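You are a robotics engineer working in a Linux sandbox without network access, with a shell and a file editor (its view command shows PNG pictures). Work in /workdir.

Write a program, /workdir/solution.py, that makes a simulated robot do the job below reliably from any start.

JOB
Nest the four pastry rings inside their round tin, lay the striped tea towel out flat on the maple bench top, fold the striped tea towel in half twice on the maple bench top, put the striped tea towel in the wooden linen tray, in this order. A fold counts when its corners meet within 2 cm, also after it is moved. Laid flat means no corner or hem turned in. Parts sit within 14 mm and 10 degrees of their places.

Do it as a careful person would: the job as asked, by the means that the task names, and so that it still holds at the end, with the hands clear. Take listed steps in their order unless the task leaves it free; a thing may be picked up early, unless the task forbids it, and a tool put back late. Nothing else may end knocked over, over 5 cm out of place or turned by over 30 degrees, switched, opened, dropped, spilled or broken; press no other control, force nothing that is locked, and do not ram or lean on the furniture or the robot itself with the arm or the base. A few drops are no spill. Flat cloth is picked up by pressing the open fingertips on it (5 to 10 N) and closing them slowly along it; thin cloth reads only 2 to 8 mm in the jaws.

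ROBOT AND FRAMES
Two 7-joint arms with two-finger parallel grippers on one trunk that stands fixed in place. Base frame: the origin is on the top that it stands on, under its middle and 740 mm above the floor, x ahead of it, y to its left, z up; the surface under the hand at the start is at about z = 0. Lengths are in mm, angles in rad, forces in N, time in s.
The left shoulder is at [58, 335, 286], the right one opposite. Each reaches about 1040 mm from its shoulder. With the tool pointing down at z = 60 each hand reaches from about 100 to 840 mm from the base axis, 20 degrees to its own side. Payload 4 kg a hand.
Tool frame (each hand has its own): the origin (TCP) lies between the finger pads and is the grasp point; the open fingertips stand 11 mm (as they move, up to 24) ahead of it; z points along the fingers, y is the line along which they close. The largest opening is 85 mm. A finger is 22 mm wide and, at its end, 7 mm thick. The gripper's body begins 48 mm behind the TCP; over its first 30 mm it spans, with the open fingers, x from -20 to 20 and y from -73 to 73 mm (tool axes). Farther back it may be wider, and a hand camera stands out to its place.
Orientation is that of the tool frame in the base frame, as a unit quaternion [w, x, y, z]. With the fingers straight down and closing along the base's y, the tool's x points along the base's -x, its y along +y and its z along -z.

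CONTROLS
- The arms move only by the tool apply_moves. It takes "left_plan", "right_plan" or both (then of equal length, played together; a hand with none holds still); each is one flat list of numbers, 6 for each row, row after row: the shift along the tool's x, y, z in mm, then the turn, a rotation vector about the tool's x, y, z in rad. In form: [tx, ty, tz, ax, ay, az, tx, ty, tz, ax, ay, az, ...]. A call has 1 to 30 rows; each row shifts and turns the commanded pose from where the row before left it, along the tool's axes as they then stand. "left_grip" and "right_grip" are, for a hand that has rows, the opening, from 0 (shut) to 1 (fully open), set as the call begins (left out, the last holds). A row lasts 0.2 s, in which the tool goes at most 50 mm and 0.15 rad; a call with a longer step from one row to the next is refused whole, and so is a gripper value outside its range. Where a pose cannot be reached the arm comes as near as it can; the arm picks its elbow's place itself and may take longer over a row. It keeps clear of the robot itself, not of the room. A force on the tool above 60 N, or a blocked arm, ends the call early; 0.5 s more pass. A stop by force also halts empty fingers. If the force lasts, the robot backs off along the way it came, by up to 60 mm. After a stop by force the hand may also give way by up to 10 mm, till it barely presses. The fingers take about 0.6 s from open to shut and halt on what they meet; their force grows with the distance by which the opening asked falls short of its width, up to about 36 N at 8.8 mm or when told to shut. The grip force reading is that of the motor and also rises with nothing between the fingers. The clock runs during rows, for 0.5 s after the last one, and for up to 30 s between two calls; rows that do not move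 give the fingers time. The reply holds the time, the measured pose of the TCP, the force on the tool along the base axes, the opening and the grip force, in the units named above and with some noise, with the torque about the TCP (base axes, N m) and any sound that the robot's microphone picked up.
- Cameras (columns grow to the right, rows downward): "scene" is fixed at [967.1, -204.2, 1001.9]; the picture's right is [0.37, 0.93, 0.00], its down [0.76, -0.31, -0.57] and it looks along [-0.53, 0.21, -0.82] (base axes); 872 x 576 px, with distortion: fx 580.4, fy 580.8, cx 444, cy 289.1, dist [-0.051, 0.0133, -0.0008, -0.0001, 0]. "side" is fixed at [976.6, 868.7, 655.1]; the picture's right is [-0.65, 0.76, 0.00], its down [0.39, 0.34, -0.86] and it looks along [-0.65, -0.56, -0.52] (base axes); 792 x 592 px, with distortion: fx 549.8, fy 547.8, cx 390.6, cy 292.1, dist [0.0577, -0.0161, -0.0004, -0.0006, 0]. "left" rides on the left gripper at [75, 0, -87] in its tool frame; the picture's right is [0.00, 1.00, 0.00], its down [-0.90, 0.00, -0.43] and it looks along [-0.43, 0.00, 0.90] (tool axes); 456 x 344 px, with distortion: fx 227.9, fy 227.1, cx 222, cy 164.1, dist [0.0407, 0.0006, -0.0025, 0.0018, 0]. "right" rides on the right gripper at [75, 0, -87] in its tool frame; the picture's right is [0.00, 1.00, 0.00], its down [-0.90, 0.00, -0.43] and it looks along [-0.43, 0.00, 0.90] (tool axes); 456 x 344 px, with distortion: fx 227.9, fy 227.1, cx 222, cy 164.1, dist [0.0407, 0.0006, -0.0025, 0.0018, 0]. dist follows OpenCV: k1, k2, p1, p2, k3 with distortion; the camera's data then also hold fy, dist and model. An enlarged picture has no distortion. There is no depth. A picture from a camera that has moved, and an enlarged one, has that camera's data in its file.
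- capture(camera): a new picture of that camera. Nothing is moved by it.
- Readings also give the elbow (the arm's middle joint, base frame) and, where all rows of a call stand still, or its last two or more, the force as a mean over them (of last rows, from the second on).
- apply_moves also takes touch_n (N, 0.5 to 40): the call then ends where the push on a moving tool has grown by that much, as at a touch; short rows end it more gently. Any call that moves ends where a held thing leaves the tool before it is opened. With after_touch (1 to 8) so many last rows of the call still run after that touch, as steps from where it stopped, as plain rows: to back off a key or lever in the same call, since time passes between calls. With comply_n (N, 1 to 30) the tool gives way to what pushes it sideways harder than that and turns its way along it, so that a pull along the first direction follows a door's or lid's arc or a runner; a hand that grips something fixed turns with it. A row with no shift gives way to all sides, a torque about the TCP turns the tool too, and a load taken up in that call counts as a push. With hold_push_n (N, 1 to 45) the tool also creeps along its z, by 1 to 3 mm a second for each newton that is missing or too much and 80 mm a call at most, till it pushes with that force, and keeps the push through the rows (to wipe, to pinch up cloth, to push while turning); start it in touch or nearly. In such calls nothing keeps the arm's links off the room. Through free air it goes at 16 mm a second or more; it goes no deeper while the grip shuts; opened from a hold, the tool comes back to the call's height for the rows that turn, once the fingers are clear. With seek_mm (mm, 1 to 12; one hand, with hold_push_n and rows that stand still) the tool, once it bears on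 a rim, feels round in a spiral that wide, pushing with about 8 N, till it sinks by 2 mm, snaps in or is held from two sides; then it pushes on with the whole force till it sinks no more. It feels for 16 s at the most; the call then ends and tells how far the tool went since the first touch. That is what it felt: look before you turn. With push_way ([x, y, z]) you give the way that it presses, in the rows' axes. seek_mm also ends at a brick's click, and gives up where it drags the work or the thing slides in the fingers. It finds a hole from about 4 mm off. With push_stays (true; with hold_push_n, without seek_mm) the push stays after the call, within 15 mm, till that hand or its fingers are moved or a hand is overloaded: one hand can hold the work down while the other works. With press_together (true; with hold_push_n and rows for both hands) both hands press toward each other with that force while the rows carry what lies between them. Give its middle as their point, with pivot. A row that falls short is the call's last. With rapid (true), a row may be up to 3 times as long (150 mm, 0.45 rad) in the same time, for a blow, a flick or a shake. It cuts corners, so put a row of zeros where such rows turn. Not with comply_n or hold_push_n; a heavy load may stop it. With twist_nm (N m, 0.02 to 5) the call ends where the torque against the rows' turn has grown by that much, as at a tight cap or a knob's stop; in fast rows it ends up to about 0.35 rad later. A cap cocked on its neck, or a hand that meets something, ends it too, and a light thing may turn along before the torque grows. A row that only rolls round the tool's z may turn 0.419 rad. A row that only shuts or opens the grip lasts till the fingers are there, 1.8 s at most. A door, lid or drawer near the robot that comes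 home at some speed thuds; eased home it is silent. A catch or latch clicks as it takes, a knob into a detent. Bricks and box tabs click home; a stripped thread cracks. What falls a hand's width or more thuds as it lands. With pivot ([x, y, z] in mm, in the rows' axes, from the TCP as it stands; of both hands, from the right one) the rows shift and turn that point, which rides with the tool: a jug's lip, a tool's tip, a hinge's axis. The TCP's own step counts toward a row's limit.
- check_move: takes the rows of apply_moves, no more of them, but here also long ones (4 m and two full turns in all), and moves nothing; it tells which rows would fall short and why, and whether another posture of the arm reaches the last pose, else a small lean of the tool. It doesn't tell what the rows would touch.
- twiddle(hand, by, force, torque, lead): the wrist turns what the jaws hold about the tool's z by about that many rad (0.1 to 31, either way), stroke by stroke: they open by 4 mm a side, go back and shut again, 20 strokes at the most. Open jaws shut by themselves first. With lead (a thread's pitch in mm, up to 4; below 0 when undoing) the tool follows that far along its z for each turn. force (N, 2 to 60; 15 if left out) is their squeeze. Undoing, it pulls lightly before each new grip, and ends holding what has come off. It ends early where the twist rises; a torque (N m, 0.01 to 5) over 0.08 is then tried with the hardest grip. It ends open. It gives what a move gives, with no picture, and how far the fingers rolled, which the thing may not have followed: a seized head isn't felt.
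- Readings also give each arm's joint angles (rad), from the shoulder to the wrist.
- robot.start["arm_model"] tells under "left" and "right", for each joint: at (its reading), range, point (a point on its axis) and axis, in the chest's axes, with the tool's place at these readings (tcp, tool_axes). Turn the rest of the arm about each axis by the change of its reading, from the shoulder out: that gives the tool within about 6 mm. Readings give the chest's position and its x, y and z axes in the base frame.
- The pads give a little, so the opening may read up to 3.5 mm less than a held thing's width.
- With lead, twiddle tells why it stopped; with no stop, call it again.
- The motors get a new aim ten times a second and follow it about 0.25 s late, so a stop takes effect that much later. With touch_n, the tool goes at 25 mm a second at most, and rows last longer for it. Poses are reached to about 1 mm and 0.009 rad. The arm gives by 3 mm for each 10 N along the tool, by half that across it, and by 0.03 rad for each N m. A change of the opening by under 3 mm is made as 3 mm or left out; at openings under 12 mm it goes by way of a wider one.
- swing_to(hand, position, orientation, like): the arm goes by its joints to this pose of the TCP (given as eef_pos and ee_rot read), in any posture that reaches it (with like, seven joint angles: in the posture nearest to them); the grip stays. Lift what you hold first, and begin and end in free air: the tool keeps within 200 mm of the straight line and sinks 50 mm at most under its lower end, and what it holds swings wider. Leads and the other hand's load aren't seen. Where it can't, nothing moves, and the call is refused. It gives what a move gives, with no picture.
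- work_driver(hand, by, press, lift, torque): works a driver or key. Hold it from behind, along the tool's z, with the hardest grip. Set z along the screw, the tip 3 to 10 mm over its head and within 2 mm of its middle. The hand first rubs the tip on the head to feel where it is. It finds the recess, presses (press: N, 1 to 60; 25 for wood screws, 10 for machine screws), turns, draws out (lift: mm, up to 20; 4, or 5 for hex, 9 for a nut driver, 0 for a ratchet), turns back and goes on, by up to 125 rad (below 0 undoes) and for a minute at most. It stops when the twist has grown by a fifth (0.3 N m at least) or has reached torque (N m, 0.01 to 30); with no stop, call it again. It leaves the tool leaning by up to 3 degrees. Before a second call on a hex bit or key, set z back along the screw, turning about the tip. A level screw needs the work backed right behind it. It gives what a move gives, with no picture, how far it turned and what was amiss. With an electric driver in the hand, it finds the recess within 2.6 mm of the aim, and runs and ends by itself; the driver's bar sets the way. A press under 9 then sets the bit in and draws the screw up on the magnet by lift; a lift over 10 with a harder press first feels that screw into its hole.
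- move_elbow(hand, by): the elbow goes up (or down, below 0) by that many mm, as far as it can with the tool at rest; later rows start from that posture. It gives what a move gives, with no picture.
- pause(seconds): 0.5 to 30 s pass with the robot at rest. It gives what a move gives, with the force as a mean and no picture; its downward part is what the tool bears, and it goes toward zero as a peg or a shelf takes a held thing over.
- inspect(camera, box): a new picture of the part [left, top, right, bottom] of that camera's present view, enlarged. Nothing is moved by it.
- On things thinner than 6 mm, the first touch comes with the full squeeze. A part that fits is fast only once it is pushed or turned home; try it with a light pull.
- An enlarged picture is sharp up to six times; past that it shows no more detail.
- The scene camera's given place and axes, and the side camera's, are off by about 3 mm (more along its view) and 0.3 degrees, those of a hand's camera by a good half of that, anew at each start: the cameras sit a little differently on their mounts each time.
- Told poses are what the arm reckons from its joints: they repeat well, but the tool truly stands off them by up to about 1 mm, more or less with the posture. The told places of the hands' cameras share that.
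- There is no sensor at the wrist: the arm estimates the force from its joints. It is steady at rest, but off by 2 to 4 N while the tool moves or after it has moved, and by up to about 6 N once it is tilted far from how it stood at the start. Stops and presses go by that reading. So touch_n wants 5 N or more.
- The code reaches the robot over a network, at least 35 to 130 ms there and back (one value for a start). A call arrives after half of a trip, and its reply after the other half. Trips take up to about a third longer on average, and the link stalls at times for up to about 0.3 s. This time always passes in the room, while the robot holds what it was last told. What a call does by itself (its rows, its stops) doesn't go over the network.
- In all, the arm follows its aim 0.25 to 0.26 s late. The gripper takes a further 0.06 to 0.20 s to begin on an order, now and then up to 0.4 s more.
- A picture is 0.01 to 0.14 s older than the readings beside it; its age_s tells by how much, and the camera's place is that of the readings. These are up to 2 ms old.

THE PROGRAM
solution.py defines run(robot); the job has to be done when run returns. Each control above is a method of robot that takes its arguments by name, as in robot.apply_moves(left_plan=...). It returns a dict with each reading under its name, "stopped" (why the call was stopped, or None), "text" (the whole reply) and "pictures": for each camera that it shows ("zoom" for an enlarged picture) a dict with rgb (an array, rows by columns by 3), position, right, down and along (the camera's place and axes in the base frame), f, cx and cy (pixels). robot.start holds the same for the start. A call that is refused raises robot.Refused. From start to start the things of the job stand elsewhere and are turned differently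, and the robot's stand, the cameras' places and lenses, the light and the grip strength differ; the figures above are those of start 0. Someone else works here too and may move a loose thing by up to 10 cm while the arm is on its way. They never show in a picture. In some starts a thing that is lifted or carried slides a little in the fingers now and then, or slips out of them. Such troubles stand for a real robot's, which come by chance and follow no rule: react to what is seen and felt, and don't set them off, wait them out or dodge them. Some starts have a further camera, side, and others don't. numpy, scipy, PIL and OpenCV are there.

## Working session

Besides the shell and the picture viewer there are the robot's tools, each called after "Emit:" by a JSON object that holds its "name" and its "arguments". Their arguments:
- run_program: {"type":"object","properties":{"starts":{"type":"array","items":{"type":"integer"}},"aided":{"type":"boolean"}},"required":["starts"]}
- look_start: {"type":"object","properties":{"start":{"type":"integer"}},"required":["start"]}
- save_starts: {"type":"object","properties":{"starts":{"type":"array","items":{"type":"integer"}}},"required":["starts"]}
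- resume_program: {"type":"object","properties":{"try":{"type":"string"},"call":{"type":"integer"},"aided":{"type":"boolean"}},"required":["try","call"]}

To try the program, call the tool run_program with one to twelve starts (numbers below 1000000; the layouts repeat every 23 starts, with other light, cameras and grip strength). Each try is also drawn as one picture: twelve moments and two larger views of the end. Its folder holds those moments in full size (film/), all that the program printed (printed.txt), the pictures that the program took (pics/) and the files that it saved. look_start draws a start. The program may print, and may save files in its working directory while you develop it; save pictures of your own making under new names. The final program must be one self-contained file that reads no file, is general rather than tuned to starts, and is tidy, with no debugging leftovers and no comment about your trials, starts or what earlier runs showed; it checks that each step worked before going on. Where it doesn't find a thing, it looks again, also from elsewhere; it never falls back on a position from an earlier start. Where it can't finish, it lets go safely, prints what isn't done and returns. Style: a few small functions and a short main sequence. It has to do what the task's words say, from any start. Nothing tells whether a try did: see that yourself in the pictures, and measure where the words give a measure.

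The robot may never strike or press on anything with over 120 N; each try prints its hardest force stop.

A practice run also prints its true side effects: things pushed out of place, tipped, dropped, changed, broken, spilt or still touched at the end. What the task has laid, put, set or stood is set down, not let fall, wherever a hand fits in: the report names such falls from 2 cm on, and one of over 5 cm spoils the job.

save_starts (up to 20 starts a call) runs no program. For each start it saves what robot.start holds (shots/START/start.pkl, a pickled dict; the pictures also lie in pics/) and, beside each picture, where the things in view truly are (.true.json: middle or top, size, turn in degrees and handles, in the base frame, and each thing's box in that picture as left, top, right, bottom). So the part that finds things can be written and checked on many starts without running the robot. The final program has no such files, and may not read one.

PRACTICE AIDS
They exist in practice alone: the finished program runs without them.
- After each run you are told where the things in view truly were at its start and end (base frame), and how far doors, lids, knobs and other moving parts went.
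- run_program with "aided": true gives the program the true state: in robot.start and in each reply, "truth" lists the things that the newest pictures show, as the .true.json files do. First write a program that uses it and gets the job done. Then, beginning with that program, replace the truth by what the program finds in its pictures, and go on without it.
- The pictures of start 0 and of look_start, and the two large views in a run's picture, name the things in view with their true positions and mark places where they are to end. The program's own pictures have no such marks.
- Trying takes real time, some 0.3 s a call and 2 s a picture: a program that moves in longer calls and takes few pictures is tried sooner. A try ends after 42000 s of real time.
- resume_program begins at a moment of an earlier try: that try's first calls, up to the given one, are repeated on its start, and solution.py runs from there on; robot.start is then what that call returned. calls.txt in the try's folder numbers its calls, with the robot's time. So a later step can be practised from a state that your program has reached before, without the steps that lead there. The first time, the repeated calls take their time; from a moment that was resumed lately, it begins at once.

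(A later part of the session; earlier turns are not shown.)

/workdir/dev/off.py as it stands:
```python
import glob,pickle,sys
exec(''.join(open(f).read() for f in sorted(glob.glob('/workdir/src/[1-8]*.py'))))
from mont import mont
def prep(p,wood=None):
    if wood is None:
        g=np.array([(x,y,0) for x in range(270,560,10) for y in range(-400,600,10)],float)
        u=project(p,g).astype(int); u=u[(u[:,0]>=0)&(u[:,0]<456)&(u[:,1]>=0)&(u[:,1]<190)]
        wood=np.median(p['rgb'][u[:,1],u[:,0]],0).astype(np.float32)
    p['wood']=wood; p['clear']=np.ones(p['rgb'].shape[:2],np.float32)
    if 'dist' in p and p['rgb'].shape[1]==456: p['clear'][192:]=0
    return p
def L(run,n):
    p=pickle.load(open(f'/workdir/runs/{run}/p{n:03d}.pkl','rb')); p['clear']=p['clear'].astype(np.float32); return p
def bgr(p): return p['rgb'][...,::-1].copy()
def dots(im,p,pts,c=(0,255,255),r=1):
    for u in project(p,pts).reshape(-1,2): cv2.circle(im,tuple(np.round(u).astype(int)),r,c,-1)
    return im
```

Emit:
{"name": "run_program", "arguments": {"starts": [132,133,134,135,136,137,138,139], "aided": true}}

```text
start 132: the program ran to its end; ended at 833 s after 563 calls; force stops 0; side effects: none; picture: runs/065_start132/film.png
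truly, at the start (base frame, mm): shallow round tin middle [527.0, 342.0, 16.0], turned 88.0 degrees; red pastry ring middle [485.0, 476.0, 24.0], turned -34.0 degrees; yellow pastry ring middle [322.0, 215.0, 14.0], turned 177.0 degrees; green pastry ring middle [323.0, 453.0, 24.0], turned -75.0 degrees; blue pastry ring middle [406.0, 318.0, 24.0], turned 106.0 degrees; striped tea towel middle [352.0, 15.0, 20.0], its own corners [[363.0, 50.0, 1.0], [254.0, -54.0, 1.0], [362.0, -36.0, 34.0], [492.0, 111.0, 1.0]], 20% lying open; maple bench top top [182.0, 30.0, 0.0], turned 90.0 degrees; wooden linen tray top [328.0, -408.0, 6.0], turned 85.0 degrees; long drying board middle [388.0, 405.0, 5.0], turned 88.0 degrees
truly, at the end (base frame, mm): shallow round tin middle [495.0, 351.0, 17.0], turned 87.0 degrees; red pastry ring middle [494.0, 351.0, 27.0], turned -50.0 degrees; yellow pastry ring middle [494.0, 350.0, 27.0], turned -157.0 degrees; green pastry ring middle [496.0, 351.0, 27.0], turned -98.0 degrees; blue pastry ring middle [495.0, 351.0, 27.0], turned 73.0 degrees; striped tea towel middle [417.0, 38.0, 5.0], its own corners [[338.0, 224.0, 1.0], [337.0, -166.0, 8.0], [552.0, -36.0, 1.0], [504.0, 249.0, 15.0]], 59% lying open; maple bench top top [182.0, 30.0, 0.0], turned 90.0 degrees; wooden linen tray top [328.0, -408.0, 6.0], turned 85.0 degrees; wooden linen tray middle [328.0, -408.0, 15.0], turned 85.0 degrees; long drying board middle [388.0, 405.0, 5.0], turned 88.0 degrees
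truly, parts that move: small pan clasp turns from 0 (shut) to 90 (open) degrees: 90 at the start, 90 to 90 on the way, 90 at the end; cream bakery box right lid wing turns from 90 (shut) to 0 (open) degrees: 0 at the start, 0 to 0 on the way, 0 at the end; cream bakery box lid flap turns from 90 (shut) to 0 (open) degrees: 0 at the start, 0 to 0 on the way, 0 at the end; cream bakery box lid turns from 90 (shut) to 0 (open) degrees: 0 at the start, 0 to 0 on the way, 0 at the end; cream bakery box right back ear turns from 90 (shut) to 0 (open) degrees: 0 at the start, 0 to 0 on the way, 0 at the end; cream bakery box back wall turns from 90 (shut) to 0 (open) degrees: -0 at the start, -0 to -0 on the way, -0 at the end; cream bakery box left lid wing turns from 90 (shut) to 0 (open) degrees: 0 at the start, 0 to 0 on the way, 0 at the end; cream bakery box right side turns from 90 (shut) to 0 (open) degrees: 0 at the start, 0 to 0 on the way, 0 at the end

start 133: the program ran to its end; ended at 942 s after 576 calls; force stops 0; side effects: none; picture: runs/065_start133/film.png
truly, at the start (base frame, mm): shallow round tin middle [514.0, 453.0, 17.0], turned -152.0 degrees; red pastry ring middle [389.0, 571.0, 24.0], turned 55.0 degrees; yellow pastry ring middle [414.0, 388.0, 14.0], turned -3.0 degrees; green pastry ring middle [504.0, 603.0, 21.0], turned -45.0 degrees; blue pastry ring middle [405.0, 456.0, 24.0], turned -94.0 degrees; striped tea towel middle [343.0, 176.0, 22.0], its own corners [[353.0, 207.0, 1.0], [237.0, 103.0, 2.0], [345.0, 110.0, 31.0], [495.0, 275.0, 1.0]], 20% lying open; maple bench top top [182.0, 130.0, 0.0], turned 90.0 degrees; wooden linen tray top [337.0, -253.0, 6.0], turned 93.0 degrees; long drying board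 middle [413.0, 504.0, 5.0], turned 86.0 degrees; wooden linen tray middle [337.0, -253.0, 15.0], turned 93.0 degrees
truly, at the end (base frame, mm): shallow round tin middle [514.0, 453.0, 17.0], turned -152.0 degrees; red pastry ring middle [514.0, 451.0, 27.0], turned 33.0 degrees; yellow pastry ring middle [514.0, 452.0, 27.0], turned 93.0 degrees; green pastry ring middle [514.0, 452.0, 27.0], turned -63.0 degrees; blue pastry ring middle [514.0, 452.0, 27.0], turned -129.0 degrees; striped tea towel middle [401.0, 142.0, 1.0], its own corners [[231.0, -93.0, 1.0], [237.0, 375.0, 10.0], [568.0, 376.0, 3.0], [568.0, -91.0, 9.0]], 99% lying open; maple bench top top [182.0, 130.0, 0.0], turned 90.0 degrees; wooden linen tray top [334.0, -254.0, 6.0], turned 94.0 degrees; long drying board middle [413.0, 504.0, 5.0], turned 86.0 degrees; wooden linen tray middle [334.0, -254.0, 15.0], turned 94.0 degrees
truly, parts that move: small pan clasp turns from 0 (shut) to 90 (open) degrees: 90 at the start, 90 to 90 on the way, 90 at the end

start 134: the program ran to its end; ended at 424 s after 296 calls; force stops 0; side effects: none; picture: runs/065_start134/film.png
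truly, at the start (base frame, mm): shallow round tin middle [470.0, 417.0, 17.0], turned 149.0 degrees; red pastry ring middle [379.0, 444.0, 24.0], turned -94.0 degrees; yellow pastry ring middle [420.0, 308.0, 24.0], turned 23.0 degrees; green pastry ring middle [319.0, 489.0, 24.0], turned 44.0 degrees; blue pastry ring middle [332.0, 259.0, 14.0], turned 150.0 degrees; striped tea towel middle [304.0, 80.0, 22.0], its own corners [[316.0, 95.0, 1.0], [234.0, -25.0, 6.0], [315.0, 11.0, 36.0], [430.0, 224.0, 2.0]], 22% lying open; wooden linen tray top [330.0, -404.0, 6.0], turned 84.0 degrees; long drying board middle [381.0, 393.0, 5.0], turned 86.0 degrees
truly, at the end (base frame, mm): shallow round tin middle [470.0, 417.0, 17.0], turned 149.0 degrees; red pastry ring middle [470.0, 417.0, 27.0], turned -79.0 degrees; yellow pastry ring middle [470.0, 418.0, 27.0], turned 39.0 degrees; green pastry ring middle [469.0, 417.0, 27.0], turned 25.0 degrees; blue pastry ring middle [470.0, 417.0, 27.0], turned 124.0 degrees; striped tea towel middle [337.0, -403.0, 11.0], its own corners [[226.0, -317.0, 12.0], [229.0, -325.0, 9.0], [233.0, -312.0, 17.0], [237.0, -314.0, 10.0]], 25% lying open; maple bench top top [182.0, 30.0, 0.0], turned 90.0 degrees; wooden linen tray top [332.0, -404.0, 6.0], turned 84.0 degrees; wooden linen tray middle [332.0, -404.0, 15.0], turned 84.0 degrees; long drying board middle [381.0, 393.0, 5.0], turned 86.0 degrees

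start 135: the program ran to its end; ended at 824 s after 522 calls; force stops 0; side effects: none; picture: runs/065_start135/film.png
truly, at the start (base frame, mm): shallow round tin middle [520.0, 518.0, 17.0], turned 69.0 degrees; red pastry ring middle [478.0, 418.0, 24.0], turned -129.0 degrees; yellow pastry ring middle [352.0, 333.0, 14.0], turned 151.0 degrees; green pastry ring middle [400.0, 591.0, 24.0], turned 84.0 degrees; blue pastry ring middle [385.0, 483.0, 24.0], turned 178.0 degrees; striped tea towel middle [346.0, 102.0, 22.0], its own corners [[347.0, 133.0, 1.0], [231.0, 35.0, 1.0], [334.0, 22.0, 20.0], [497.0, 190.0, 1.0]], 21% lying open; maple bench top top [182.0, 130.0, 0.0], turned 90.0 degrees; wooden linen tray top [364.0, -298.0, 6.0], turned 81.0 degrees; long drying board middle [414.0, 508.0, 5.0], turned 92.0 degrees; wooden linen tray middle [364.0, -298.0, 15.0], turned 81.0 degrees
truly, at the end (base frame, mm): shallow round tin middle [520.0, 518.0, 17.0], turned 69.0 degrees; red pastry ring middle [520.0, 518.0, 27.0], turned -119.0 degrees; yellow pastry ring middle [521.0, 517.0, 27.0], turned 173.0 degrees; green pastry ring middle [520.0, 517.0, 27.0], turned 74.0 degrees; blue pastry ring middle [521.0, 518.0, 27.0], turned 174.0 degrees; striped tea towel middle [408.0, 119.0, 16.0], its own corners [[519.0, 155.0, 27.0], [526.0, 138.0, 1.0], [218.0, 196.0, 11.0], [502.0, 129.0, 47.0]], 25% lying open; maple bench top top [182.0, 130.0, 0.0], turned 90.0 degrees; wooden linen tray top [364.0, -298.0, 6.0], turned 81.0 degrees; wooden linen tray middle [364.0, -298.0, 15.0], turned 81.0 degrees; long drying board middle [414.0, 508.0, 5.0], turned 92.0 degrees

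start 136: the program ran to its end; ended at 883 s after 572 calls; force stops 0; side effects: none; picture: runs/065_start136/film.png
truly, at the start (base frame, mm): shallow round tin middle [458.0, 466.0, 17.0], turned -95.0 degrees; red pastry ring middle [383.0, 442.0, 24.0], turned -87.0 degrees; yellow pastry ring middle [346.0, 192.0, 14.0], turned -30.0 degrees; green pastry ring middle [298.0, 436.0, 24.0], turned -87.0 degrees; blue pastry ring middle [436.0, 282.0, 20.0], turned 126.0 degrees; striped tea towel middle [361.0, 32.0, 25.0], its own corners [[361.0, 60.0, 3.0], [263.0, -42.0, 1.0], [363.0, -25.0, 42.0], [490.0, 148.0, 2.0]], 20% lying open; maple bench top top [182.0, 30.0, 0.0], turned 90.0 degrees; wooden linen tray top [333.0, -361.0, 6.0], turned 78.0 degrees; long drying board middle [390.0, 392.0, 5.0], turned 93.0 degrees
truly, at the end (base frame, mm): shallow round tin middle [458.0, 466.0, 17.0], turned -95.0 degrees; red pastry ring middle [458.0, 466.0, 27.0], turned -87.0 degrees; yellow pastry ring middle [459.0, 466.0, 27.0], turned 15.0 degrees; green pastry ring middle [458.0, 466.0, 27.0], turned -93.0 degrees; blue pastry ring middle [457.0, 467.0, 27.0], turned 70.0 degrees; striped tea towel middle [398.0, 35.0, 1.0], its own corners [[565.0, 267.0, 1.0], [558.0, -191.0, 11.0], [229.0, -202.0, 1.0], [231.0, 267.0, 3.0]], 100% lying open; maple bench top top [182.0, 30.0, 0.0], turned 90.0 degrees; wooden linen tray top [336.0, -365.0, 6.0], turned 78.0 degrees; wooden linen tray middle [336.0, -365.0, 15.0], turned 78.0 degrees; long drying board middle [390.0, 392.0, 5.0], turned 93.0 degrees

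start 137: the program ran to its end; ended at 889 s after 556 calls; force stops 0; side effects: none; picture: runs/065_start137/film.png
truly, at the start (base frame, mm): shallow round tin middle [508.0, 513.0, 17.0], turned 87.0 degrees; red pastry ring middle [411.0, 540.0, 24.0], turned -99.0 degrees; yellow pastry ring middle [339.0, 469.0, 24.0], turned -70.0 degrees; green pastry ring middle [358.0, 603.0, 21.0], turned 163.0 degrees; blue pastry ring middle [373.0, 383.0, 21.0], turned 68.0 degrees; striped tea towel middle [361.0, 181.0, 24.0], its own corners [[351.0, 211.0, 1.0], [263.0, 95.0, 1.0], [372.0, 109.0, 34.0], [483.0, 313.0, 2.0]], 20% lying open; maple bench top top [182.0, 130.0, 0.0], turned 90.0 degrees; wooden linen tray top [330.0, -294.0, 6.0], turned 94.0 degrees; long drying board middle [408.0, 490.0, 5.0], turned 81.0 degrees; wooden linen tray middle [330.0, -294.0, 15.0], turned 94.0 degrees
truly, at the end (base frame, mm): shallow round tin middle [506.0, 493.0, 17.0], turned 84.0 degrees; red pastry ring middle [506.0, 492.0, 27.0], turned -162.0 degrees; yellow pastry ring middle [506.0, 493.0, 27.0], turned -123.0 degrees; green pastry ring middle [505.0, 493.0, 27.0], turned 139.0 degrees; blue pastry ring middle [505.0, 493.0, 27.0], turned 18.0 degrees; striped tea towel middle [365.0, 153.0, 4.0], its own corners [[205.0, 365.0, 1.0], [233.0, -14.0, 11.0], [510.0, -86.0, 5.0], [507.0, 355.0, 1.0]], 84% lying open; maple bench top top [182.0, 130.0, 0.0], turned 90.0 degrees; wooden linen tray top [330.0, -294.0, 6.0], turned 94.0 degrees; wooden linen tray middle [330.0, -294.0, 15.0], turned 94.0 degrees; long drying board middle [405.0, 476.0, 5.0], turned 77.0 degrees

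start 138: the program ran to its end; ended at 699 s after 469 calls; force stops 0; side effects: none; picture: runs/065_start138/film.png
truly, at the start (base frame, mm): shallow round tin middle [479.0, 573.0, 17.0], turned -174.0 degrees; red pastry ring middle [385.0, 536.0, 24.0], turned 173.0 degrees; yellow pastry ring middle [321.0, 442.0, 24.0], turned -51.0 degrees; green pastry ring middle [510.0, 436.0, 24.0], turned 55.0 degrees; blue pastry ring middle [417.0, 372.0, 21.0], turned 25.0 degrees; striped tea towel middle [318.0, 198.0, 26.0], its own corners [[311.0, 229.0, 1.0], [217.0, 121.0, 1.0], [327.0, 126.0, 35.0], [450.0, 309.0, 1.0]], 20% lying open; maple bench top top [182.0, 130.0, 0.0], turned 90.0 degrees; wooden linen tray top [341.0, -292.0, 6.0], turned 97.0 degrees; long drying board middle [372.0, 478.0, 5.0], turned 96.0 degrees; wooden linen tray middle [341.0, -292.0, 15.0], turned 97.0 degrees
truly, at the end (base frame, mm): shallow round tin middle [480.0, 573.0, 17.0], turned -174.0 degrees; red pastry ring middle [480.0, 572.0, 27.0], turned 171.0 degrees; yellow pastry ring middle [480.0, 573.0, 27.0], turned -44.0 degrees; green pastry ring middle [479.0, 572.0, 27.0], turned 72.0 degrees; blue pastry ring middle [479.0, 571.0, 27.0], turned -33.0 degrees; striped tea towel middle [344.0, -296.0, 10.0], its own corners [[223.0, -229.0, 8.0], [224.0, -234.0, 7.0], [217.0, -245.0, 16.0], [224.0, -227.0, 10.0]], 26% lying open; maple bench top top [182.0, 130.0, 0.0], turned 90.0 degrees; wooden linen tray top [345.0, -294.0, 6.0], turned 97.0 degrees; wooden linen tray middle [345.0, -294.0, 15.0], turned 97.0 degrees; long drying board middle [372.0, 478.0, 5.0], turned 96.0 degrees
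truly, parts that move: cream bakery box right lid wing turns from 90 (shut) to 0 (open) degrees: 0 at the start, 0 to 0 on the way, 0 at the end; cream bakery box right back ear turns from 90 (shut) to 0 (open) degrees: 0 at the start, 0 to 0 on the way, 0 at the end; cream bakery box right front ear turns from 90 (shut) to 0 (open) degrees: -0 at the start, -0 to -0 on the way, -0 at the end; cream bakery box right side turns from 90 (shut) to 0 (open) degrees: 0 at the start, 0 to 0 on the way, 0 at the end

start 139: the program ran to its end; ended at 852 s after 515 calls; force stops 0; side effects: none; picture: runs/065_start139/film.png
truly, at the start (base frame, mm): shallow round tin middle [518.0, 488.0, 17.0], turned 147.0 degrees; red pastry ring middle [370.0, 529.0, 24.0], turned 11.0 degrees; yellow pastry ring middle [309.0, 411.0, 24.0], turned 172.0 degrees; green pastry ring middle [310.0, 553.0, 24.0], turned -88.0 degrees; blue pastry ring middle [399.0, 414.0, 24.0], turned -109.0 degrees; striped tea towel middle [364.0, 185.0, 26.0], its own corners [[383.0, 225.0, 1.0], [260.0, 119.0, 1.0], [357.0, 111.0, 21.0], [504.0, 287.0, 2.0]], 19% lying open; maple bench top top [182.0, 130.0, 0.0], turned 90.0 degrees; wooden linen tray top [284.0, -146.0, 6.0], turned 82.0 degrees; long drying board middle [401.0, 508.0, 5.0], turned 92.0 degrees; wooden linen tray middle [284.0, -146.0, 15.0], turned 82.0 degrees
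truly, at the end (base frame, mm): shallow round tin middle [518.0, 488.0, 17.0], turned 147.0 degrees; red pastry ring middle [519.0, 487.0, 27.0], turned 35.0 degrees; yellow pastry ring middle [518.0, 488.0, 27.0], turned 172.0 degrees; green pastry ring middle [518.0, 488.0, 27.0], turned -111.0 degrees; blue pastry ring middle [518.0, 488.0, 27.0], turned -134.0 degrees; striped tea towel middle [455.0, 81.0, 10.0], its own corners [[495.0, 96.0, 19.0], [491.0, -98.0, 9.0], [604.0, 172.0, -79.0], [360.0, 131.0, 5.0]], 38% lying open; maple bench top top [182.0, 130.0, 0.0], turned 90.0 degrees; wooden linen tray top [285.0, -147.0, 6.0], turned 83.0 degrees; long drying board middle [401.0, 508.0, 5.0], turned 92.0 degrees
truly, parts that move: cream bakery box right lid wing turns from 90 (shut) to 0 (open) degrees: 0 at the start, 0 to 0 on the way, 0 at the end; cream bakery box lid turns from 90 (shut) to 0 (open) degrees: 0 at the start, 0 to 0 on the way, 0 at the end; cream bakery box right back ear turns from 90 (shut) to 0 (open) degrees: 0 at the start, 0 to 0 on the way, 0 at the end; cream bakery box back wall turns from 90 (shut) to 0 (open) degrees: -0 at the start, -0 to -0 on the way, -0 at the end; cream bakery box right front ear turns from 90 (shut) to 0 (open) degrees: -0 at the start, -0 to -0 on the way, -0 at the end; cream bakery box right side turns from 90 (shut) to 0 (open) degrees: 0 at the start, 0 to 0 on the way, 0 at the end; cream bakery box front wall turns from 90 (shut) to 0 (open) degrees: -0 at the start, -0 to -0 on the way, -0 at the end; cream bakery box inner wall turns from 90 (shut) to 0 (open) degrees: 0 at the start, 0 to 0 on the way, 0 at the end
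```

```bash
cd /workdir; python3 dev/sum7.py 065 | cut -c1-700; python3 dev/sum8.py 065 | sed 's/\[np.*//' | cut -c1-120; grep -E "top_shortfall|NUDGE|stripe_inset" runs/065*/log.txt | sed 's/runs.065_start//; s/.log.txt//' | cut -c1-100
```

```text
132 down tL481 H I D O D s3 I tL471 H I D O D s2 I tL406 H I D O D s1 I down !Not done, because towel would not lie flat!
133 down tL426 H I D |F1 ->4,5 |F2 l3.7 r5.5 jam [2,0,16,4] ->10,2/15 |T l14.1 r11.8 =10 !towel did not stay folded in tray! !hands would come too near each other! down tL ? ? tR ? ? tL ? tR ? tL ? tR ? tL357 tR390 H I D down !Not done, because towel would not lie flat!
134 down tL479 H I D |F1 ->10,13 |F2 l2.3 r3.2 [0,4,15,5] ->16,10/23 |T l4.8 r12.4 =16
135 down tL428 H I D D O D D I tL431 H I tL391 H I tL415 H I down !Not done, because towel would not lie flat!
136 down tL448 H I D O D I s1 O D |F1 ->5,8 |F2 l3.1 r5.2 [0,16,1,0] ->12,11/17 |T l5.2 r11.1 =9 !towel did not stay folded in tray! !hands would come too near each other! down tL ? ? down !towel hangs in a bundle! tL ? ? tR483 H I D down !Not done, because towel would not lie flat!
137 !Trying again: fingers did not get hold! down tL333 tR485 H I D tL471 H I D O D |F1 ->7,8 |F2 l3.5 r3.2 [0,21,4,2] ->17,13/26 !corners of second fold do not meet! tL ? tR418 H I tL479 H I D down !Not done, because towel would not lie flat!
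138 !Trying again: fingers did not get hold! down tL434 H I tL432 H I tL480 H I D |F1 ->7,12 |F2 l3.4 r4.2 [1,8,17,0] ->14,14/18 |T l6.1 r14.8 =20
139 down tL483 H I D |F1 ->4,9 |F2 l3.6 r2.3 !fingers did not get hold of both open hems! tL ? tR ? tL ? tR ? tL ? tR ? tL ? tR469 H I down !Not done, because towel would not lie flat!
133 F1 far v,u,z 2 3 2 | near 1 5 0 
    move_f v [-4,-2,2,4] u [3,1,-1,-4] z [0,1,2,3] 3D 10 2D 10
134 F1 far v,u,z -6 -0 8 | near 6 11 4 
    move_f v [-10,-2,2,4] u [1,5,-5,-1] z [0,4,1,8] 3D 16 2D 14
136 F1 far v,u,z 1 8 2 | near -3 4 0 
    move_f v [-3,-1,1,-4] u [4,0,0,2] z [0,2,7,8] 3D 9 2D 6
137 F1 far v,u,z 4 3 6 | near -5 4 3 
138 F1 far v,u,z -3 -3 5 | near -6 7 7 
    move_f v [-6,-1,1,-15] u [-1,1,-1,8] z [0,1,3,9] 3D 20 2D 19
139 F1 far v,u,z -3 -0 2 | near -3 1 8 
133:[209|284] < stripe_inset 35.25
133:[259|363] < top_shortfall 5.50
134:[198|265] < stripe_inset 35.75
134:[246|338] < top_shortfall 3.75
134:[285|403] < top_shortfall 4.00
136:[321|446] < stripe_inset 54.95
136:[369|527] < top_shortfall 9.80
137:[339|511] < stripe_inset 55.42
138:[359|519] < stripe_inset 34.77
138:[407|602] < top_shortfall 11.23
138:[447|667] < top_shortfall 16.98
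138:[447|667] NUDGE [-5.2, -9.7] 2.58
138:[457|681] < top_shortfall 17.48
139:[218|295] < stripe_inset 35.48
```

```bash
cd /workdir; tail -qn1 runs/065*/log.txt; ls -ld --time-style=full-iso runs/065*; for s in 132 135 136 137 138; do echo == $s; grep -E "STEP (lay_|draw|smooth|take_long|fold_ac)|SEEN|PINCH|span" runs/065_start$s/log.txt | sed '/fold_across/,$d' | sed 's/ S \[.*//; s/pairs.*all [0-9]*//' | awk '/STEP lay_inward/{f=1} f' | cut -c1-170 | head -24; done
```

```text
[563|833] real 4655.65
[576|942] real 5935.72
[296|424] real 1934.22
[522|824] real 5118.95
[572|883] real 5391.51
[556|889] real 5361.65
[469|699] real 3900.33
[515|852] real 5445.04
drwxr-xr-x 4 agent agent 4096 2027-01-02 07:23:12.593376997 +0000 runs/065_start132
drwxr-xr-x 4 agent agent 4096 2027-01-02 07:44:55.697431959 +0000 runs/065_start133
drwxr-xr-x 4 agent agent 4096 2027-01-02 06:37:56.877262452 +0000 runs/065_start134
drwxr-xr-x 4 agent agent 4096 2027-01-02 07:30:53.417396433 +0000 runs/065_start135
drwxr-xr-x 4 agent agent 4096 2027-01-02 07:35:27.141407979 +0000 runs/065_start136
drwxr-xr-x 4 agent agent 4096 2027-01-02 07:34:59.125406797 +0000 runs/065_start137
drwxr-xr-x 4 agent agent 4096 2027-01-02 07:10:33.961344999 +0000 runs/065_start138
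drwxr-xr-x 4 agent agent 4096 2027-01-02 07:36:22.357410308 +0000 runs/065_start139
== 132
[188|242] STEP lay_inward
[190|246] span 360.86
[204|265] SEEN open 0.9 top 32 area 0.90 miss [1,6,5,5] len [295,460,303,479]  T [[610,221,-2],[552,-249,1],[272,-218,1],[274,235,5]]
[204|265] STEP draw_into_place
[213|279] SEEN open 0.92 top 28 area 0.95 miss [2,8,1,4] len [342,457,308,478]  T [[567,232,9],[527,-242,1],[246,-211,10],[231,238,5]]
[223|293] PINCH l2.2/40 r2.2/41 
[223|293] STEP lay_outward
[225|298] span 421.51
[232|312] SEEN open 0.78 top 18 area 0.75 miss [1,2,0,0] len [230,479,248,471]  T [[587,259,-54],[583,-196,-41],[352,-199,7],[380,270,1]]
[232|312] STEP draw_into_place
[241|328] SEEN open 0.89 top 18 area 0.94 miss [4,2,3,11] len [305,473,311,473]  T [[530,253,4],[530,-208,1],[255,-214,8],[265,254,1]]
[241|328] STEP smooth_corner3
[252|343] SEEN open 0.91 top 18 area 0.95 miss [2,2,3,3] len [300,479,311,476]  T [[530,253,4],[538,-218,1],[258,-219,8],[266,251,1]]
[262|357] PINCH l2.5/33 r2.2/28 
[262|357] STEP lay_inward
[264|362] span 382.12
[280|390] SEEN open 0.71 top 45 area 0.68 miss [0,14,14,2] len [277,366,262,390]  T [[295,234,9],[329,-193,24],[572,-206,8],[569,113,1]]
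[290|403] PINCH l4.3/41 
[295|414] SEEN open 0.24 top 319 area 0.15 miss [6,2,1,1] len [152,243,42,199]  T [[401,247,282],[356,52,8],[401,-104,17],[403,257,34]]
[305|431] PINCH r2.5/21 
[307|437] span 471.01
[307|437] STEP take_long_hem
[310|442] SEEN open 0.47 top 79 area 0.34 miss [10,110,0,1] len [1025,323,200,385]  T [[529,249,42],[337,-81,23],[535,-226,49],[344,140,6]]
[316|449] SEEN open 0.5 top 79 area 0.38 miss [0,3,17,5] len [199,253,255,387]  T [[529,250,42],[341,-78,23],[543,-225,16],[345,144,5]]
== 135
[174|239] STEP lay_inward
[176|244] span 364.88
[190|265] SEEN open 0.96 top 26 area 0.92 miss [1,13,2,5] len [307,449,306,467]  T [[595,388,2],[599,-76,-5],[269,-92,4],[294,376,2]]
[190|265] STEP draw_into_place
[199|281] SEEN open 0.99 top 14 area 1.00 miss [0,4,3,1] len [318,472,331,462]  T [[588,368,3],[562,-96,1],[227,-87,3],[264,385,5]]
[199|281] STEP draw_into_place
[208|295] SEEN open 0.99 top 12 area 1.00 miss [1,3,4,3] len [329,473,331,458]  T [[580,363,3],[562,-96,1],[229,-98,3],[253,375,6]]
[218|314] PINCH l0.0/14 r2.4/28 
[229|332] PINCH l2.4/17 
[229|332] STEP lay_outward
[231|337] span 383.71
[238|350] SEEN open 0.76 top 26 area 0.73 miss [0,18,2,1] len [225,464,259,461]  T [[592,361,-88],[584,-87,-66],[318,-83,3],[373,384,2]]
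[238|350] STEP draw_into_place
[247|366] SEEN open 0.99 top 12 area 1.01 miss [0,3,3,2] len [322,474,331,461]  T [[585,359,10],[563,-102,1],[229,-93,3],[258,381,7]]
[247|366] STEP draw_into_place
[256|381] SEEN open 0.99 top 12 area 1.01 miss [1,4,2,2] len [328,474,328,459]  T [[578,358,10],[563,-102,1],[231,-100,3],[252,374,7]]
[266|396] PINCH l0.0/28 r2.4/27 
[277|413] PINCH l2.4/11 
[277|413] STEP lay_inward
[279|417] span 355.22
[293|439] SEEN open 0.65 top 43 area 0.66 miss [4,11,22,2] len [208,346,224,456]  T [[312,319,1],[296,-73,21],[530,-89,1],[508,370,1]]
[303|461] PINCH l2.4/20 
[310|482] SEEN open 0.26 top 312 area 0.15 miss [2,3,2,5] len [167,175,101,179]  T [[364,129,16],[399,379,303],[399,297,59],[391,57,9]]
[320|494] PINCH r3.1/40 
== 136
[181|232] STEP lay_inward
[183|237] span 366.25
[197|257] SEEN open 0.86 top 26 area 0.86 miss [1,13,10,1] len [318,457,273,475]  T [[584,278,5],[586,-196,2],[308,-181,1],[262,254,2]]
[197|257] STEP draw_into_place
[206|270] SEEN open 0.9 top 25 area 0.93 miss [1,10,9,3] len [336,461,301,473]  T [[566,244,4],[528,-228,2],[247,-200,1],[231,245,7]]
[216|287] PINCH l0.0/1 r2.3/24 
[227|299] PINCH l2.3/28 
[227|299] STEP lay_outward
[229|304] span 398.48
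[236|316] SEEN open 0.72 top 25 area 0.69 miss [0,6,0,0] len [235,463,245,468]  T [[588,252,-94],[579,-193,-67],[333,-186,13],[347,272,6]]
[236|316] STEP draw_into_place
[245|331] SEEN open 0.99 top 13 area 1.01 miss [0,3,1,8] len [330,460,333,476]  T [[580,254,5],[556,-212,2],[230,-194,12],[248,266,5]]
[255|345] PINCH l0.0/0 r2.3/27 
[266|362] PINCH l2.3/20 
[266|362] STEP lay_inward
[268|367] span 375.05
[282|387] SEEN open 0.66 top 32 area 0.68 miss [5,15,9,7] len [213,401,231,473]  T [[309,229,4],[324,-175,1],[526,-197,1],[520,272,1]]
[282|387] STEP smooth_corner1
[293|402] SEEN open 0.68 top 34 area 0.70 miss [4,8,5,6] len [217,404,229,472]  T [[326,249,1],[327,-174,1],[528,-195,1],[516,273,1]]
[303|414] PINCH l2.3/22 r2.3/22 
[303|414] STEP lay_outward
[305|419] span 390.31
[312|432] SEEN open 0.82 top 9 area 0.80 miss [1,1,7,2] len [255,473,266,469]  T [[322,275,7],[315,-195,1],[582,-195,-62],[587,264,-63]]
[312|432] STEP draw_into_place
== 137
[215|310] STEP lay_inward
[217|315] span 386.43
[231|337] SEEN open 0.72 top 29 area 0.72 miss [3,37,6,0] len [258,466,314,390]  T [[318,342,1],[268,-113,1],[600,-96,-6],[526,280,1]]
[231|337] STEP draw_into_place
[240|352] SEEN open 0.73 top 26 area 0.75 miss [2,36,9,8] len [254,460,350,389]  T [[294,338,3],[244,-113,1],[580,-88,1],[493,282,1]]
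[250|365] PINCH l2.7/23 
[255|377] SEEN open 0.31 top 317 area 0.16 miss [1,2,9,5] len [214,87,220,127]  T [[374,349,317],[396,149,1],[498,53,1],[401,386,128]]
[265|389] PINCH r2.4/18 
[267|396] span 471.49
[267|396] STEP take_long_hem
[270|401] SEEN open 0.5 top 75 area 0.43 miss [2,4,1,4] len [91,364,301,429]  T [[513,365,65],[288,34,2],[535,-131,36],[439,255,7]]
[276|407] SEEN open 0.56 top 75 area 0.38 miss [1,1,1,4] len [65,298,295,398]  T [[510,360,70],[290,37,2],[563,-146,1],[435,261,6]]
[286|421] PINCH r2.4/23 
[286|421] STEP lay_inward
[288|425] span 369.52
[302|446] SEEN open 0.82 top 28 area 0.83 miss [2,9,5,2] len [234,431,314,472]  T [[282,325,20],[264,-114,2],[596,-85,1],[503,376,1]]
[302|446] STEP draw_into_place
[311|460] SEEN open 0.85 top 22 area 0.87 miss [8,3,6,5] len [260,447,343,471]  T [[246,351,20],[234,-94,1],[570,-69,1],[480,382,1]]
[321|478] PINCH l1.9/23 r2.7/6 
[321|478] STEP lay_outward
[323|484] span 421.13
[330|496] SEEN open 0.84 top 11 area 0.81 miss [1,2,2,0] len [278,462,259,465]  T [[300,329,1],[317,-131,2],[576,-123,-62],[581,328,-44]]
[330|496] STEP draw_into_place
[339|511] SEEN open 0.98 top 14 area 1.02 miss [10,4,1,2] len [335,467,335,472]  T [[234,353,1],[232,-115,2],[568,-118,5],[568,343,1]]
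== 138
[198|256] STEP lay_inward
[200|260] span 235.59
[214|281] SEEN open 0.48 top 41 area 0.45 miss [0,10,11,1] len [290,285,304,202]  T [[602,26,-101],[276,-6,10],[293,256,1],[586,188,-172]]
[224|296] PINCH l4.2/29 
[229|309] SEEN open 0.28 top 333 area 0.11 miss [28,2,12,6] len [216,95,154,131]  T [[465,158,2],[398,328,292],[419,346,87],[409,83,7]]
[239|322] PINCH r2.3/18 
[241|330] span 432.44
[241|330] STEP take_long_hem
[244|336] SEEN open 0.33 top 95 area 0.25 miss [0,4,2,1] len [178,254,110,342]  T [[546,-41,1],[526,313,54],[398,244,2],[527,-123,35]]
[250|342] SEEN open 0.35 top 69 area 0.20 miss [313,6,2,0] len [422,327,74,692]  T [[547,-46,1],[525,321,19],[402,242,2],[527,-123,35]]
[260|356] PINCH l1.9/29 
[260|356] STEP lay_inward
[262|360] span 353.81
[276|381] SEEN open 0.67 top 40 area 0.67 miss [10,7,57,1] len [324,502,117,461]  T [[399,-101,1],[593,319,3],[263,323,1],[301,-114,12]]
[286|398] PINCH l2.7/28 
[292|414] SEEN open 0.28 top 307 area 0.18 miss [4,5,2,11] len [215,223,58,218]  T [[438,419,57],[343,-2,1],[359,126,3],[387,343,282]]
[302|429] PINCH r2.7/18 
[304|435] span 480.38
[304|435] STEP take_long_hem
[307|440] SEEN open 0.49 top 72 area 0.35 miss [19,28,4,4] len [78,387,229,444]  T [[374,212,4],[531,-138,39],[296,-4,1],[516,352,43]]
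[313|447] SEEN open 0.55 top 69 area 0.40 miss [0,42,2,0] len [136,315,267,366]  T [[370,219,4],[549,-144,4],[294,3,1],[517,353,43]]
[323|465] PINCH r0.0/11 
[334|478] PINCH r2.3/27 
[334|478] STEP lay_inward
```

```bash
cd /workdir; grep -A22 -m1 "STEP draw_into_place" runs/065_start135/log.txt | cut -c1-230; echo; grep -h -A12 -m1 "STEP draw_into_place" runs/049_start1{12,15,20}/log.txt | cut -c1-230 | grep -v STEP| head -36; diff /tmp/src_047/50_towel.py src/50_towel.py | head -120
```

```text
[190|265] STEP draw_into_place
[190|265] STEP slide_cloth
[191|269]    mv l[305,294,37] F[0,2,2] w40.5/0.0 j[0.2,0.5,0.1] r[302,-25,38] F[0,-1,0] w40.1/0.0 j[1.2,0.7,0.5] 13
[192|271]    mv l[304,293,30] F[0,1,3] w40.5/0.1 j[0.2,0.5,0.1] r[303,-26,23] F[0,-1,4] w40.5/0.5 j[1.2,0.7,0.4] 7
[193|273]    mv l[266,306,26] F[0,1,1] w40.5/0.0 j[0.1,0.6,0.1] r[265,-22,23] F[2,-1,7] w40.5/0.7 j[1.3,0.7,0.4] 6
[194|274]    mv l[267,306,34] F[0,2,0] w40.5/0.2 j[0.2,0.5,0.1] r[262,-23,28] F[0,-1,0] w40.5/0.0 j[1.3,0.7,0.5] 1
[195|275]    mv l[267,306,34] F[0,2,0] w50.3/0.1 j[0.1,0.5,0.1] r[263,-23,28] F[1,-1,1] w50.3/0.0 j[1.3,0.7,0.5] 1
[196|277]    mv l[267,305,104] F[0,0,1] w50.3/0.1 j[0.2,0.3,0.1] r[263,-23,97] F[0,-2,1] w50.0/0.1 j[1.4,0.5,0.6] 3
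[197|278]    mv l[267,305,120] F[0,-1,1] w50.3/0.0 j[0.2,0.2,0.1] r[263,-23,120] F[-1,-1,0] w50.3/0.0 j[1.5,0.5,0.6] 1
[198|281]    mv l[411,142,385] F[-1,1,2] w85.3/0.1 j[0.5,0.2,0.0] r[400,-439,331] F[0,0,0] w50.3/0.0 j[0.7,0.2,1.2] 12
[199|281] SEEN open 0.99 top 14 area 1.00 miss [0,4,3,1] len [318,472,331,462] pairs 465,473 all 581 T [[588,368,3],[562,-96,1],[227,-87,3],[264,385,5]] S [[577,367],[259,385],[227,-86],[558,-95]]
[199|281] STEP draw_into_place
[199|281] STEP slide_cloth
[200|285]    mv l[289,308,36] F[-2,0,3] w40.5/0.1 j[0.1,0.5,0.1] r[266,-13,37] F[0,0,2] w40.5/0.1 j[1.4,0.7,0.5] 13
[201|287]    mv l[288,308,31] F[0,0,3] w40.5/0.2 j[0.1,0.5,0.1] r[265,-12,23] F[0,0,5] w40.5/0.2 j[1.3,0.7,0.5] 7
[202|288]    mv l[266,305,29] F[1,1,1] w40.5/0.0 j[0.1,0.5,0.0] r[264,-22,23] F[1,1,7] w40.8/1.0 j[1.3,0.7,0.5] 3
[203|289]    mv l[266,305,37] F[1,2,0] w40.5/0.1 j[0.1,0.5,0.1] r[263,-24,28] F[0,-1,-1] w40.5/0.0 j[1.3,0.7,0.5] 1
[204|290]    mv l[266,305,37] F[1,2,0] w50.3/0.1 j[0.1,0.5,0.1] r[263,-23,28] F[0,0,0] w50.3/0.1 j[1.3,0.7,0.5] 1
[205|292]    mv l[266,305,107] F[0,1,1] w50.3/0.0 j[0.2,0.3,0.1] r[263,-23,99] F[0,-1,1] w50.3/0.0 j[1.4,0.5,0.6] 3
[206|292]    mv l[266,305,120] F[0,2,1] w50.3/0.1 j[0.2,0.2,0.1] r[263,-23,120] F[0,-1,-1] w50.3/0.0 j[1.5,0.5,0.7] 1
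[207|295]    mv l[410,141,385] F[0,0,0] w85.3/0.1 j[0.5,0.2,-0.0] r[400,-440,331] F[0,-2,1] w50.3/0.1 j[0.7,0.2,1.3] 12
[208|295] SEEN open 0.99 top 12 area 1.00 miss [1,3,4,3] len [329,473,331,458] pairs 459,474 all 579 T [[580,363,3],[562,-96,1],[229,-98,3],[253,375,6]] S [[578,361],[249,375],[228,-97],[559,-97]]
[209|299]    mv l[546,334,35] F[0,0,1] w56.4/0.1 j[-0.1,0.8,-0.1] r[531,-66,34] F[0,-1,1] w56.4/0.0 j[0.8,0.9,0.6] 12

[190|250]    mv l[310,325,35] F[0,-1,0] w39.6/0.1 j[0.1,0.5,0.2] r[314,4,37] F[0,0,1] w40.4/0.0 j[1.3,0.7,0.5] 13
[191|252]    mv l[310,324,24] F[0,0,9] w40.0/0.8 j[0.1,0.5,0.1] r[314,4,24] F[-2,0,9] w40.8/1.6 j[1.2,0.7,0.5] 7
[192|254]    mv l[268,309,25] F[2,0,7] w40.0/1.5 j[0.2,0.6,0.2] r[264,-18,24] F[1,2,7] w40.8/1.0 j[1.3,0.7,0.5] 8
[193|255]    mv l[266,309,30] F[0,-1,-1] w39.6/0.0 j[0.2,0.5,0.2] r[262,-19,28] F[-1,0,1] w40.4/0.0 j[1.3,0.7,0.5] 1
[194|256]    mv l[266,309,30] F[0,0,0] w49.6/0.0 j[0.2,0.5,0.2] r[262,-19,29] F[0,0,0] w50.4/0.1 j[1.3,0.7,0.5] 1
[195|257]    mv l[279,309,99] F[0,-1,0] w49.6/0.1 j[0.3,0.3,0.3] r[262,-19,99] F[0,0,0] w50.4/0.0 j[1.5,0.5,0.6] 3
[196|258]    mv l[280,309,120] F[0,0,0] w49.6/0.0 j[0.4,0.3,0.3] r[262,-20,120] F[0,-1,0] w50.4/0.0 j[1.5,0.5,0.7] 1
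[197|261]    mv l[411,144,384] F[1,0,-1] w85.2/0.0 j[0.6,0.2,0.2] r[397,-440,330] F[-1,0,0] w50.4/0.0 j[0.7,0.2,1.3] 12
[198|261] SEEN open 1.0 top 8 area 1.00 miss [2,4,4,1] len [331,472,329,462] pairs 468,473 all 578 T [[560,375,4],[565,-93,1],[235,-103,5],[226,370,7]] S [[560,375],[228,377],[234,-95],[564,-87]]
[198|261] STAGE flat
--
[199|253]    mv l[316,290,37] F[2,1,2] w39.6/0.0 j[0.2,0.5,0.0] r[320,-32,35] F[-1,-2,2] w40.5/0.0 j[1.3,0.7,0.6] 12
[200|255]    mv l[316,290,25] F[3,2,1] w39.6/0.0 j[0.2,0.5,0.0] r[320,-32,26] F[-2,-1,3] w40.5/0.0 j[1.2,0.7,0.6] 7
[201|257]    mv l[268,276,25] F[3,2,7] w40.0/0.5 j[0.2,0.6,0.0] r[263,-52,24] F[1,0,7] w40.5/0.5 j[1.3,0.7,0.5] 8
[202|258]    mv l[266,275,30] F[2,1,1] w39.6/0.1 j[0.2,0.5,0.0] r[263,-52,29] F[-2,0,0] w40.5/0.1 j[1.3,0.6,0.5] 1
[203|260]    mv l[266,275,30] F[2,1,1] w49.7/0.1 j[0.2,0.5,0.0] r[263,-53,29] F[-2,0,1] w50.4/0.1 j[1.3,0.6,0.5] 1
[204|261]    mv l[277,275,100] F[2,2,0] w49.7/0.2 j[0.2,0.3,0.0] r[263,-53,99] F[0,-1,0] w50.4/0.0 j[1.5,0.5,0.7] 3
[205|262]    mv l[278,276,120] F[3,0,0] w49.7/0.1 j[0.2,0.3,0.1] r[263,-52,120] F[-2,-2,0] w50.4/0.1 j[1.5,0.4,0.8] 1
[206|264]    mv l[410,111,384] F[2,1,0] w85.1/0.0 j[0.5,0.2,-0.1] r[400,-440,330] F[-2,0,2] w50.4/0.1 j[0.7,0.2,1.3] 11
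[207|264] SEEN open 1.0 top 11 area 1.02 miss [1,3,9,7] len [337,460,337,475] pairs 471,461 all 571 T [[563,352,9],[572,-119,1],[244,-120,1],[233,341,8]] S [[565,353],[228,343],[237,-117],[573,-122]]
[207|264] STAGE flat
--
[189|263]    mv l[307,240,36] F[1,-1,1] w40.0/0.2 j[0.4,0.5,0.0] r[309,-82,36] F[0,-1,0] w39.6/0.0 j[1.2,0.6,0.5] 12
[190|265]    mv l[306,239,27] F[0,-1,2] w40.0/0.0 j[0.4,0.5,0.0] r[310,-82,24] F[-1,-2,10] w40.0/0.4 j[1.1,0.7,0.5] 7
[191|267]    mv l[267,223,24] F[5,2,8] w40.5/2.3 j[0.4,0.6,-0.0] r[265,-102,24] F[2,1,7] w40.0/1.2 j[1.1,0.6,0.4] 7
[192|268]    mv l[265,224,30] F[0,2,0] w40.0/0.1 j[0.4,0.5,-0.0] r[263,-104,28] F[1,-1,-1] w39.6/0.1 j[1.2,0.6,0.4] 1
[193|269]    mv l[265,224,30] F[0,2,0] w50.0/0.0 j[0.4,0.5,-0.0] r[263,-104,28] F[1,-1,-1] w49.6/0.1 j[1.2,0.6,0.4] 1
[194|270]    mv l[274,224,99] F[0,0,0] w50.0/0.1 j[0.4,0.3,-0.0] r[263,-103,99] F[1,-2,-1] w49.6/0.0 j[1.4,0.4,0.7] 3
[195|271]    mv l[274,224,120] F[1,-1,1] w50.0/0.0 j[0.4,0.2,-0.0] r[263,-104,120] F[0,-2,-1] w49.6/0.1 j[1.4,0.4,0.8] 1
[196|274]    mv l[411,60,384] F[0,0,0] w85.2/0.0 j[0.6,0.3,-0.1] r[401,-438,330] F[0,-2,-2] w49.6/0.0 j[0.7,0.2,1.3] 10
[197|274] SEEN open 0.99 top 17 area 1.01 miss [1,1,9,1] len [334,465,331,465] pairs 470,454 all 573 T [[573,279,6],[556,-191,1],[222,-164,1],[244,289,8]] S [[577,277],[243,290],[226,-175],[557,-187]]
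[197|274] STAGE flat
6c6
< SHEET_PINCH, CREASE_PINCH = Pinch(42, 8, 1.4, 7), Pinch(80, 14, 4, 14)
---
> SHEET_PINCH, HEMS_PINCH, CREASE_PINCH = Pinch(42, 8, 1.4, 7), Pinch(42, 10, 3.2, 6.5), Pinch(80, 8, 4, 16)
17c17
< def press(bot, spots, opening, force):
---
> def press(bot, spots, opening, force, lean=(0, 0), **options):
20c20
<                        fingertips(hand, at, 14, yaw, opening, level_lean(hand, at, yaw))]
---
>                        fingertips(hand, at, 15, yaw, opening, level_lean(hand, at, yaw) + lean)]
22c22
<     bot.grip(dict.fromkeys(spots, opening), 7, hold_push_n=force)
---
>     bot.grip(dict.fromkeys(spots, opening), 7, hold_push_n=force, **options)
25,26c25,33
< def work_fingers(bot, stills, first, last, force):
<     """Close or open the fingers slowly along the cloth; each hand's `still` points to a finger that stays put."""
---
> def slant_for(drop, opening):
>     """The lean that puts one fingertip so much lower than the other."""
>     return drop / (opening + 7)
> 
> 
> def work_fingers(bot, stills, first, last, force, drop=0):
>     """Close or open the fingers slowly along the cloth.
> 
>     Each hand's `still` points to a finger that stays put; the other one keeps lower than that by `drop`."""
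29,30c36,42
<         bot.shift({hand: at_height(still, 0) * (before - after) / 2 for hand, still in stills.items()},
<                   grips=dict.fromkeys(stills, after), hold_push_n=force)
---
>         ways = {}
>         for hand, still in stills.items():
>             pose, more = bot.pose(hand), slant_for(drop, after) - slant_for(drop, before)
>             axes = turned(-more * at_height(across(still), 0)) @ pose.axes
>             tips = tips_of(pose, before) + at_height(still, 0) * (before - after) / 2
>             ways[hand] = [Pose(tips - tip_length(before) * axes[:, 2], axes)]
>         bot.send(bot.route(ways, 48), dict.fromkeys(stills, after), hold_push_n=force)
33,38c45,46
< def pinch(bot, spots, kind, still=(0, 0)):
<     """Push up a ridge between the fingers and take it; gives the hands without a good hold."""
<     hands = list(spots)
<     press(bot, spots, kind.opening, kind.force)
<     work_fingers(bot, dict.fromkeys(hands, still), kind.opening, max(kind.thickest, 9), kind.force)
<     bot.shift(dict.fromkeys(hands, 5 * UP))
---
> def shut_and_lift(bot, hands, kind):
>     """Gives the hands without a good hold."""
43c51
<             bot.grip({hand: bot.opening(hand) + 5 for hand in jammed})
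---
>             bot.shift(dict.fromkeys(jammed, 2 * UP), grips={hand: bot.opening(hand) + 5 for hand in jammed})
45c53
<     bot.shift(dict.fromkeys(hands, 20 * UP))
---
>     bot.shift(dict.fromkeys(hands, 18 * UP))
48a57,68
> def gather(bot, hands, kind):
>     """Push up a ridge between the pressing fingers and take it; gives the hands without a good hold."""
>     work_fingers(bot, dict.fromkeys(hands, (0, 0)), kind.opening, max(kind.thickest, 9), kind.force)
>     bot.shift(dict.fromkeys(hands, 5 * UP))
>     return shut_and_lift(bot, hands, kind)
> 
> 
> def pinch(bot, spots, kind):
>     press(bot, spots, kind.opening, kind.force)
>     return gather(bot, list(spots), kind)
> 
> 
70c90
<     bot.shift({hand: -70 * bot.pose(hand).axes[:, 2] for hand in hands}, 25)
---
>     bot.shift(dict.fromkeys(hands, 70 * UP), 25)
160c180
<         for _ in range(4):
---
>         for _ in range(8):
204,206c224,225
< def lay_outward(bot, sheet, y):
<     """Lift the towel by its far corners and draw it outward until they hang free beyond the bench's edge."""
<     pinch_corners(bot, {"left": corner_of(sheet, 0), "right": corner_of(sheet, 3)})
---
> def lay_outward(bot, y):
>     """Draw the towel outward until the held corners hang free beyond the bench's edge."""
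226c245
< def lies_open(cloth, sheet):
---
> def lies_open(sheet):
228,229c247,248
<     return (cloth_area(cloth) > 0.58 * TOWEL_LONG * TOWEL_SHORT and side_lengths(sheet)[1::2].min() > 390
<             and abs(stripe_direction(cloth, sheet.hems.mean(0), 100)[1]) > 0.9)
---
>     return (cloth_area(sheet.cloth) > 0.58 * TOWEL_LONG * TOWEL_SHORT and all(side_lengths(sheet) > (200, 390) * 2)
>             and abs(stripe_direction(sheet.cloth, sheet.hems.mean(0), 100)[1]) > 0.9)
233c252
<     return sheet.missing.max() < slack and np.abs(side_lengths(sheet) - np.tile(size, 2)).max() < slack + 3
---
>     return max(*sheet.missing, *np.abs(side_lengths(sheet) - np.tile(size, 2))) < slack
243,246c262,264
<             draws, relays, strokes = 2, 2, 0
<         cloth = see_towel(bot, "left", (FLAT_X, y))
<         sheet = fit_sheet(cloth)
<         is_open, is_flat = lies_open(cloth, sheet), lies_square(sheet, (TOWEL_SHORT, TOWEL_LONG), 10)
---
>             draws, relays, strokes = 2, 3, 0
>         sheet = fit_sheet(see_towel(bot, "left", (FLAT_X, y)))
>         is_open, is_flat = lies_open(sheet), lies_square(sheet, (TOWEL_SHORT, TOWEL_LONG), 10)
257c275,276
<             lay_outward(bot, sheet, y)
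---
>             pinch_corners(bot, {"left": corner_of(sheet, 0), "right": corner_of(sheet, 3)})
>             (lay_outward if relays % 2 else lay_inward)(bot, y)
260c279
<             pinch_corners(bot, {"left": free_corner(cloth, y)})
---
>             pinch_corners(bot, {"left": free_corner(sheet.cloth, y)})
267,270c286,306
< FIRST_FOLD_BIAS = np.array([[0, -0.6], [0, 0.6]])  # the upper layer tends to come out toward the robot
```

```bash
cd /workdir; python3 dev/tm.py a 4 400 065_start135:190,199,208,293 065_start132:204,213,241,280 065_start136:197,206,245,282 065_start133:299 2>&1 | tail -1; grep -E "SEEN" runs/065_start13[36]/log.txt | grep -E "all (9|10) " | cut -c1-260
```

```text
runs/065_start133/log.txt:[299|426] SEEN open 0.23 top 51 area 0.23 miss [3,9,11,2] len [241,156,246,139] pairs 3,4 all 10 T [[268,-140,8],[266,-142,7],[272,-134,10],[269,-136,9]] S [[506,-118],[266,-134],[265,-290],[509,-257]]
runs/065_start136/log.txt:[407|586] SEEN open 0.25 top 39 area 0.25 miss [1,4,6,2] len [234,163,229,149] pairs 5,5 all 9 T [[299,-109,14],[296,-113,15],[294,-112,7],[299,-111,9]] S [[525,-155],[295,-108],[260,-267],[486,-299]]
runs/065_start136/log.txt:[420|608] SEEN open 0.25 top 38 area 0.11 miss [87,0,1,0] len [240,82,197,182] pairs 5,6 all 9 T [[238,-297,14],[236,-301,15],[233,-300,7],[238,-298,9]] S [[254,-218],[218,-356],[210,-438],[360,-324]]
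```

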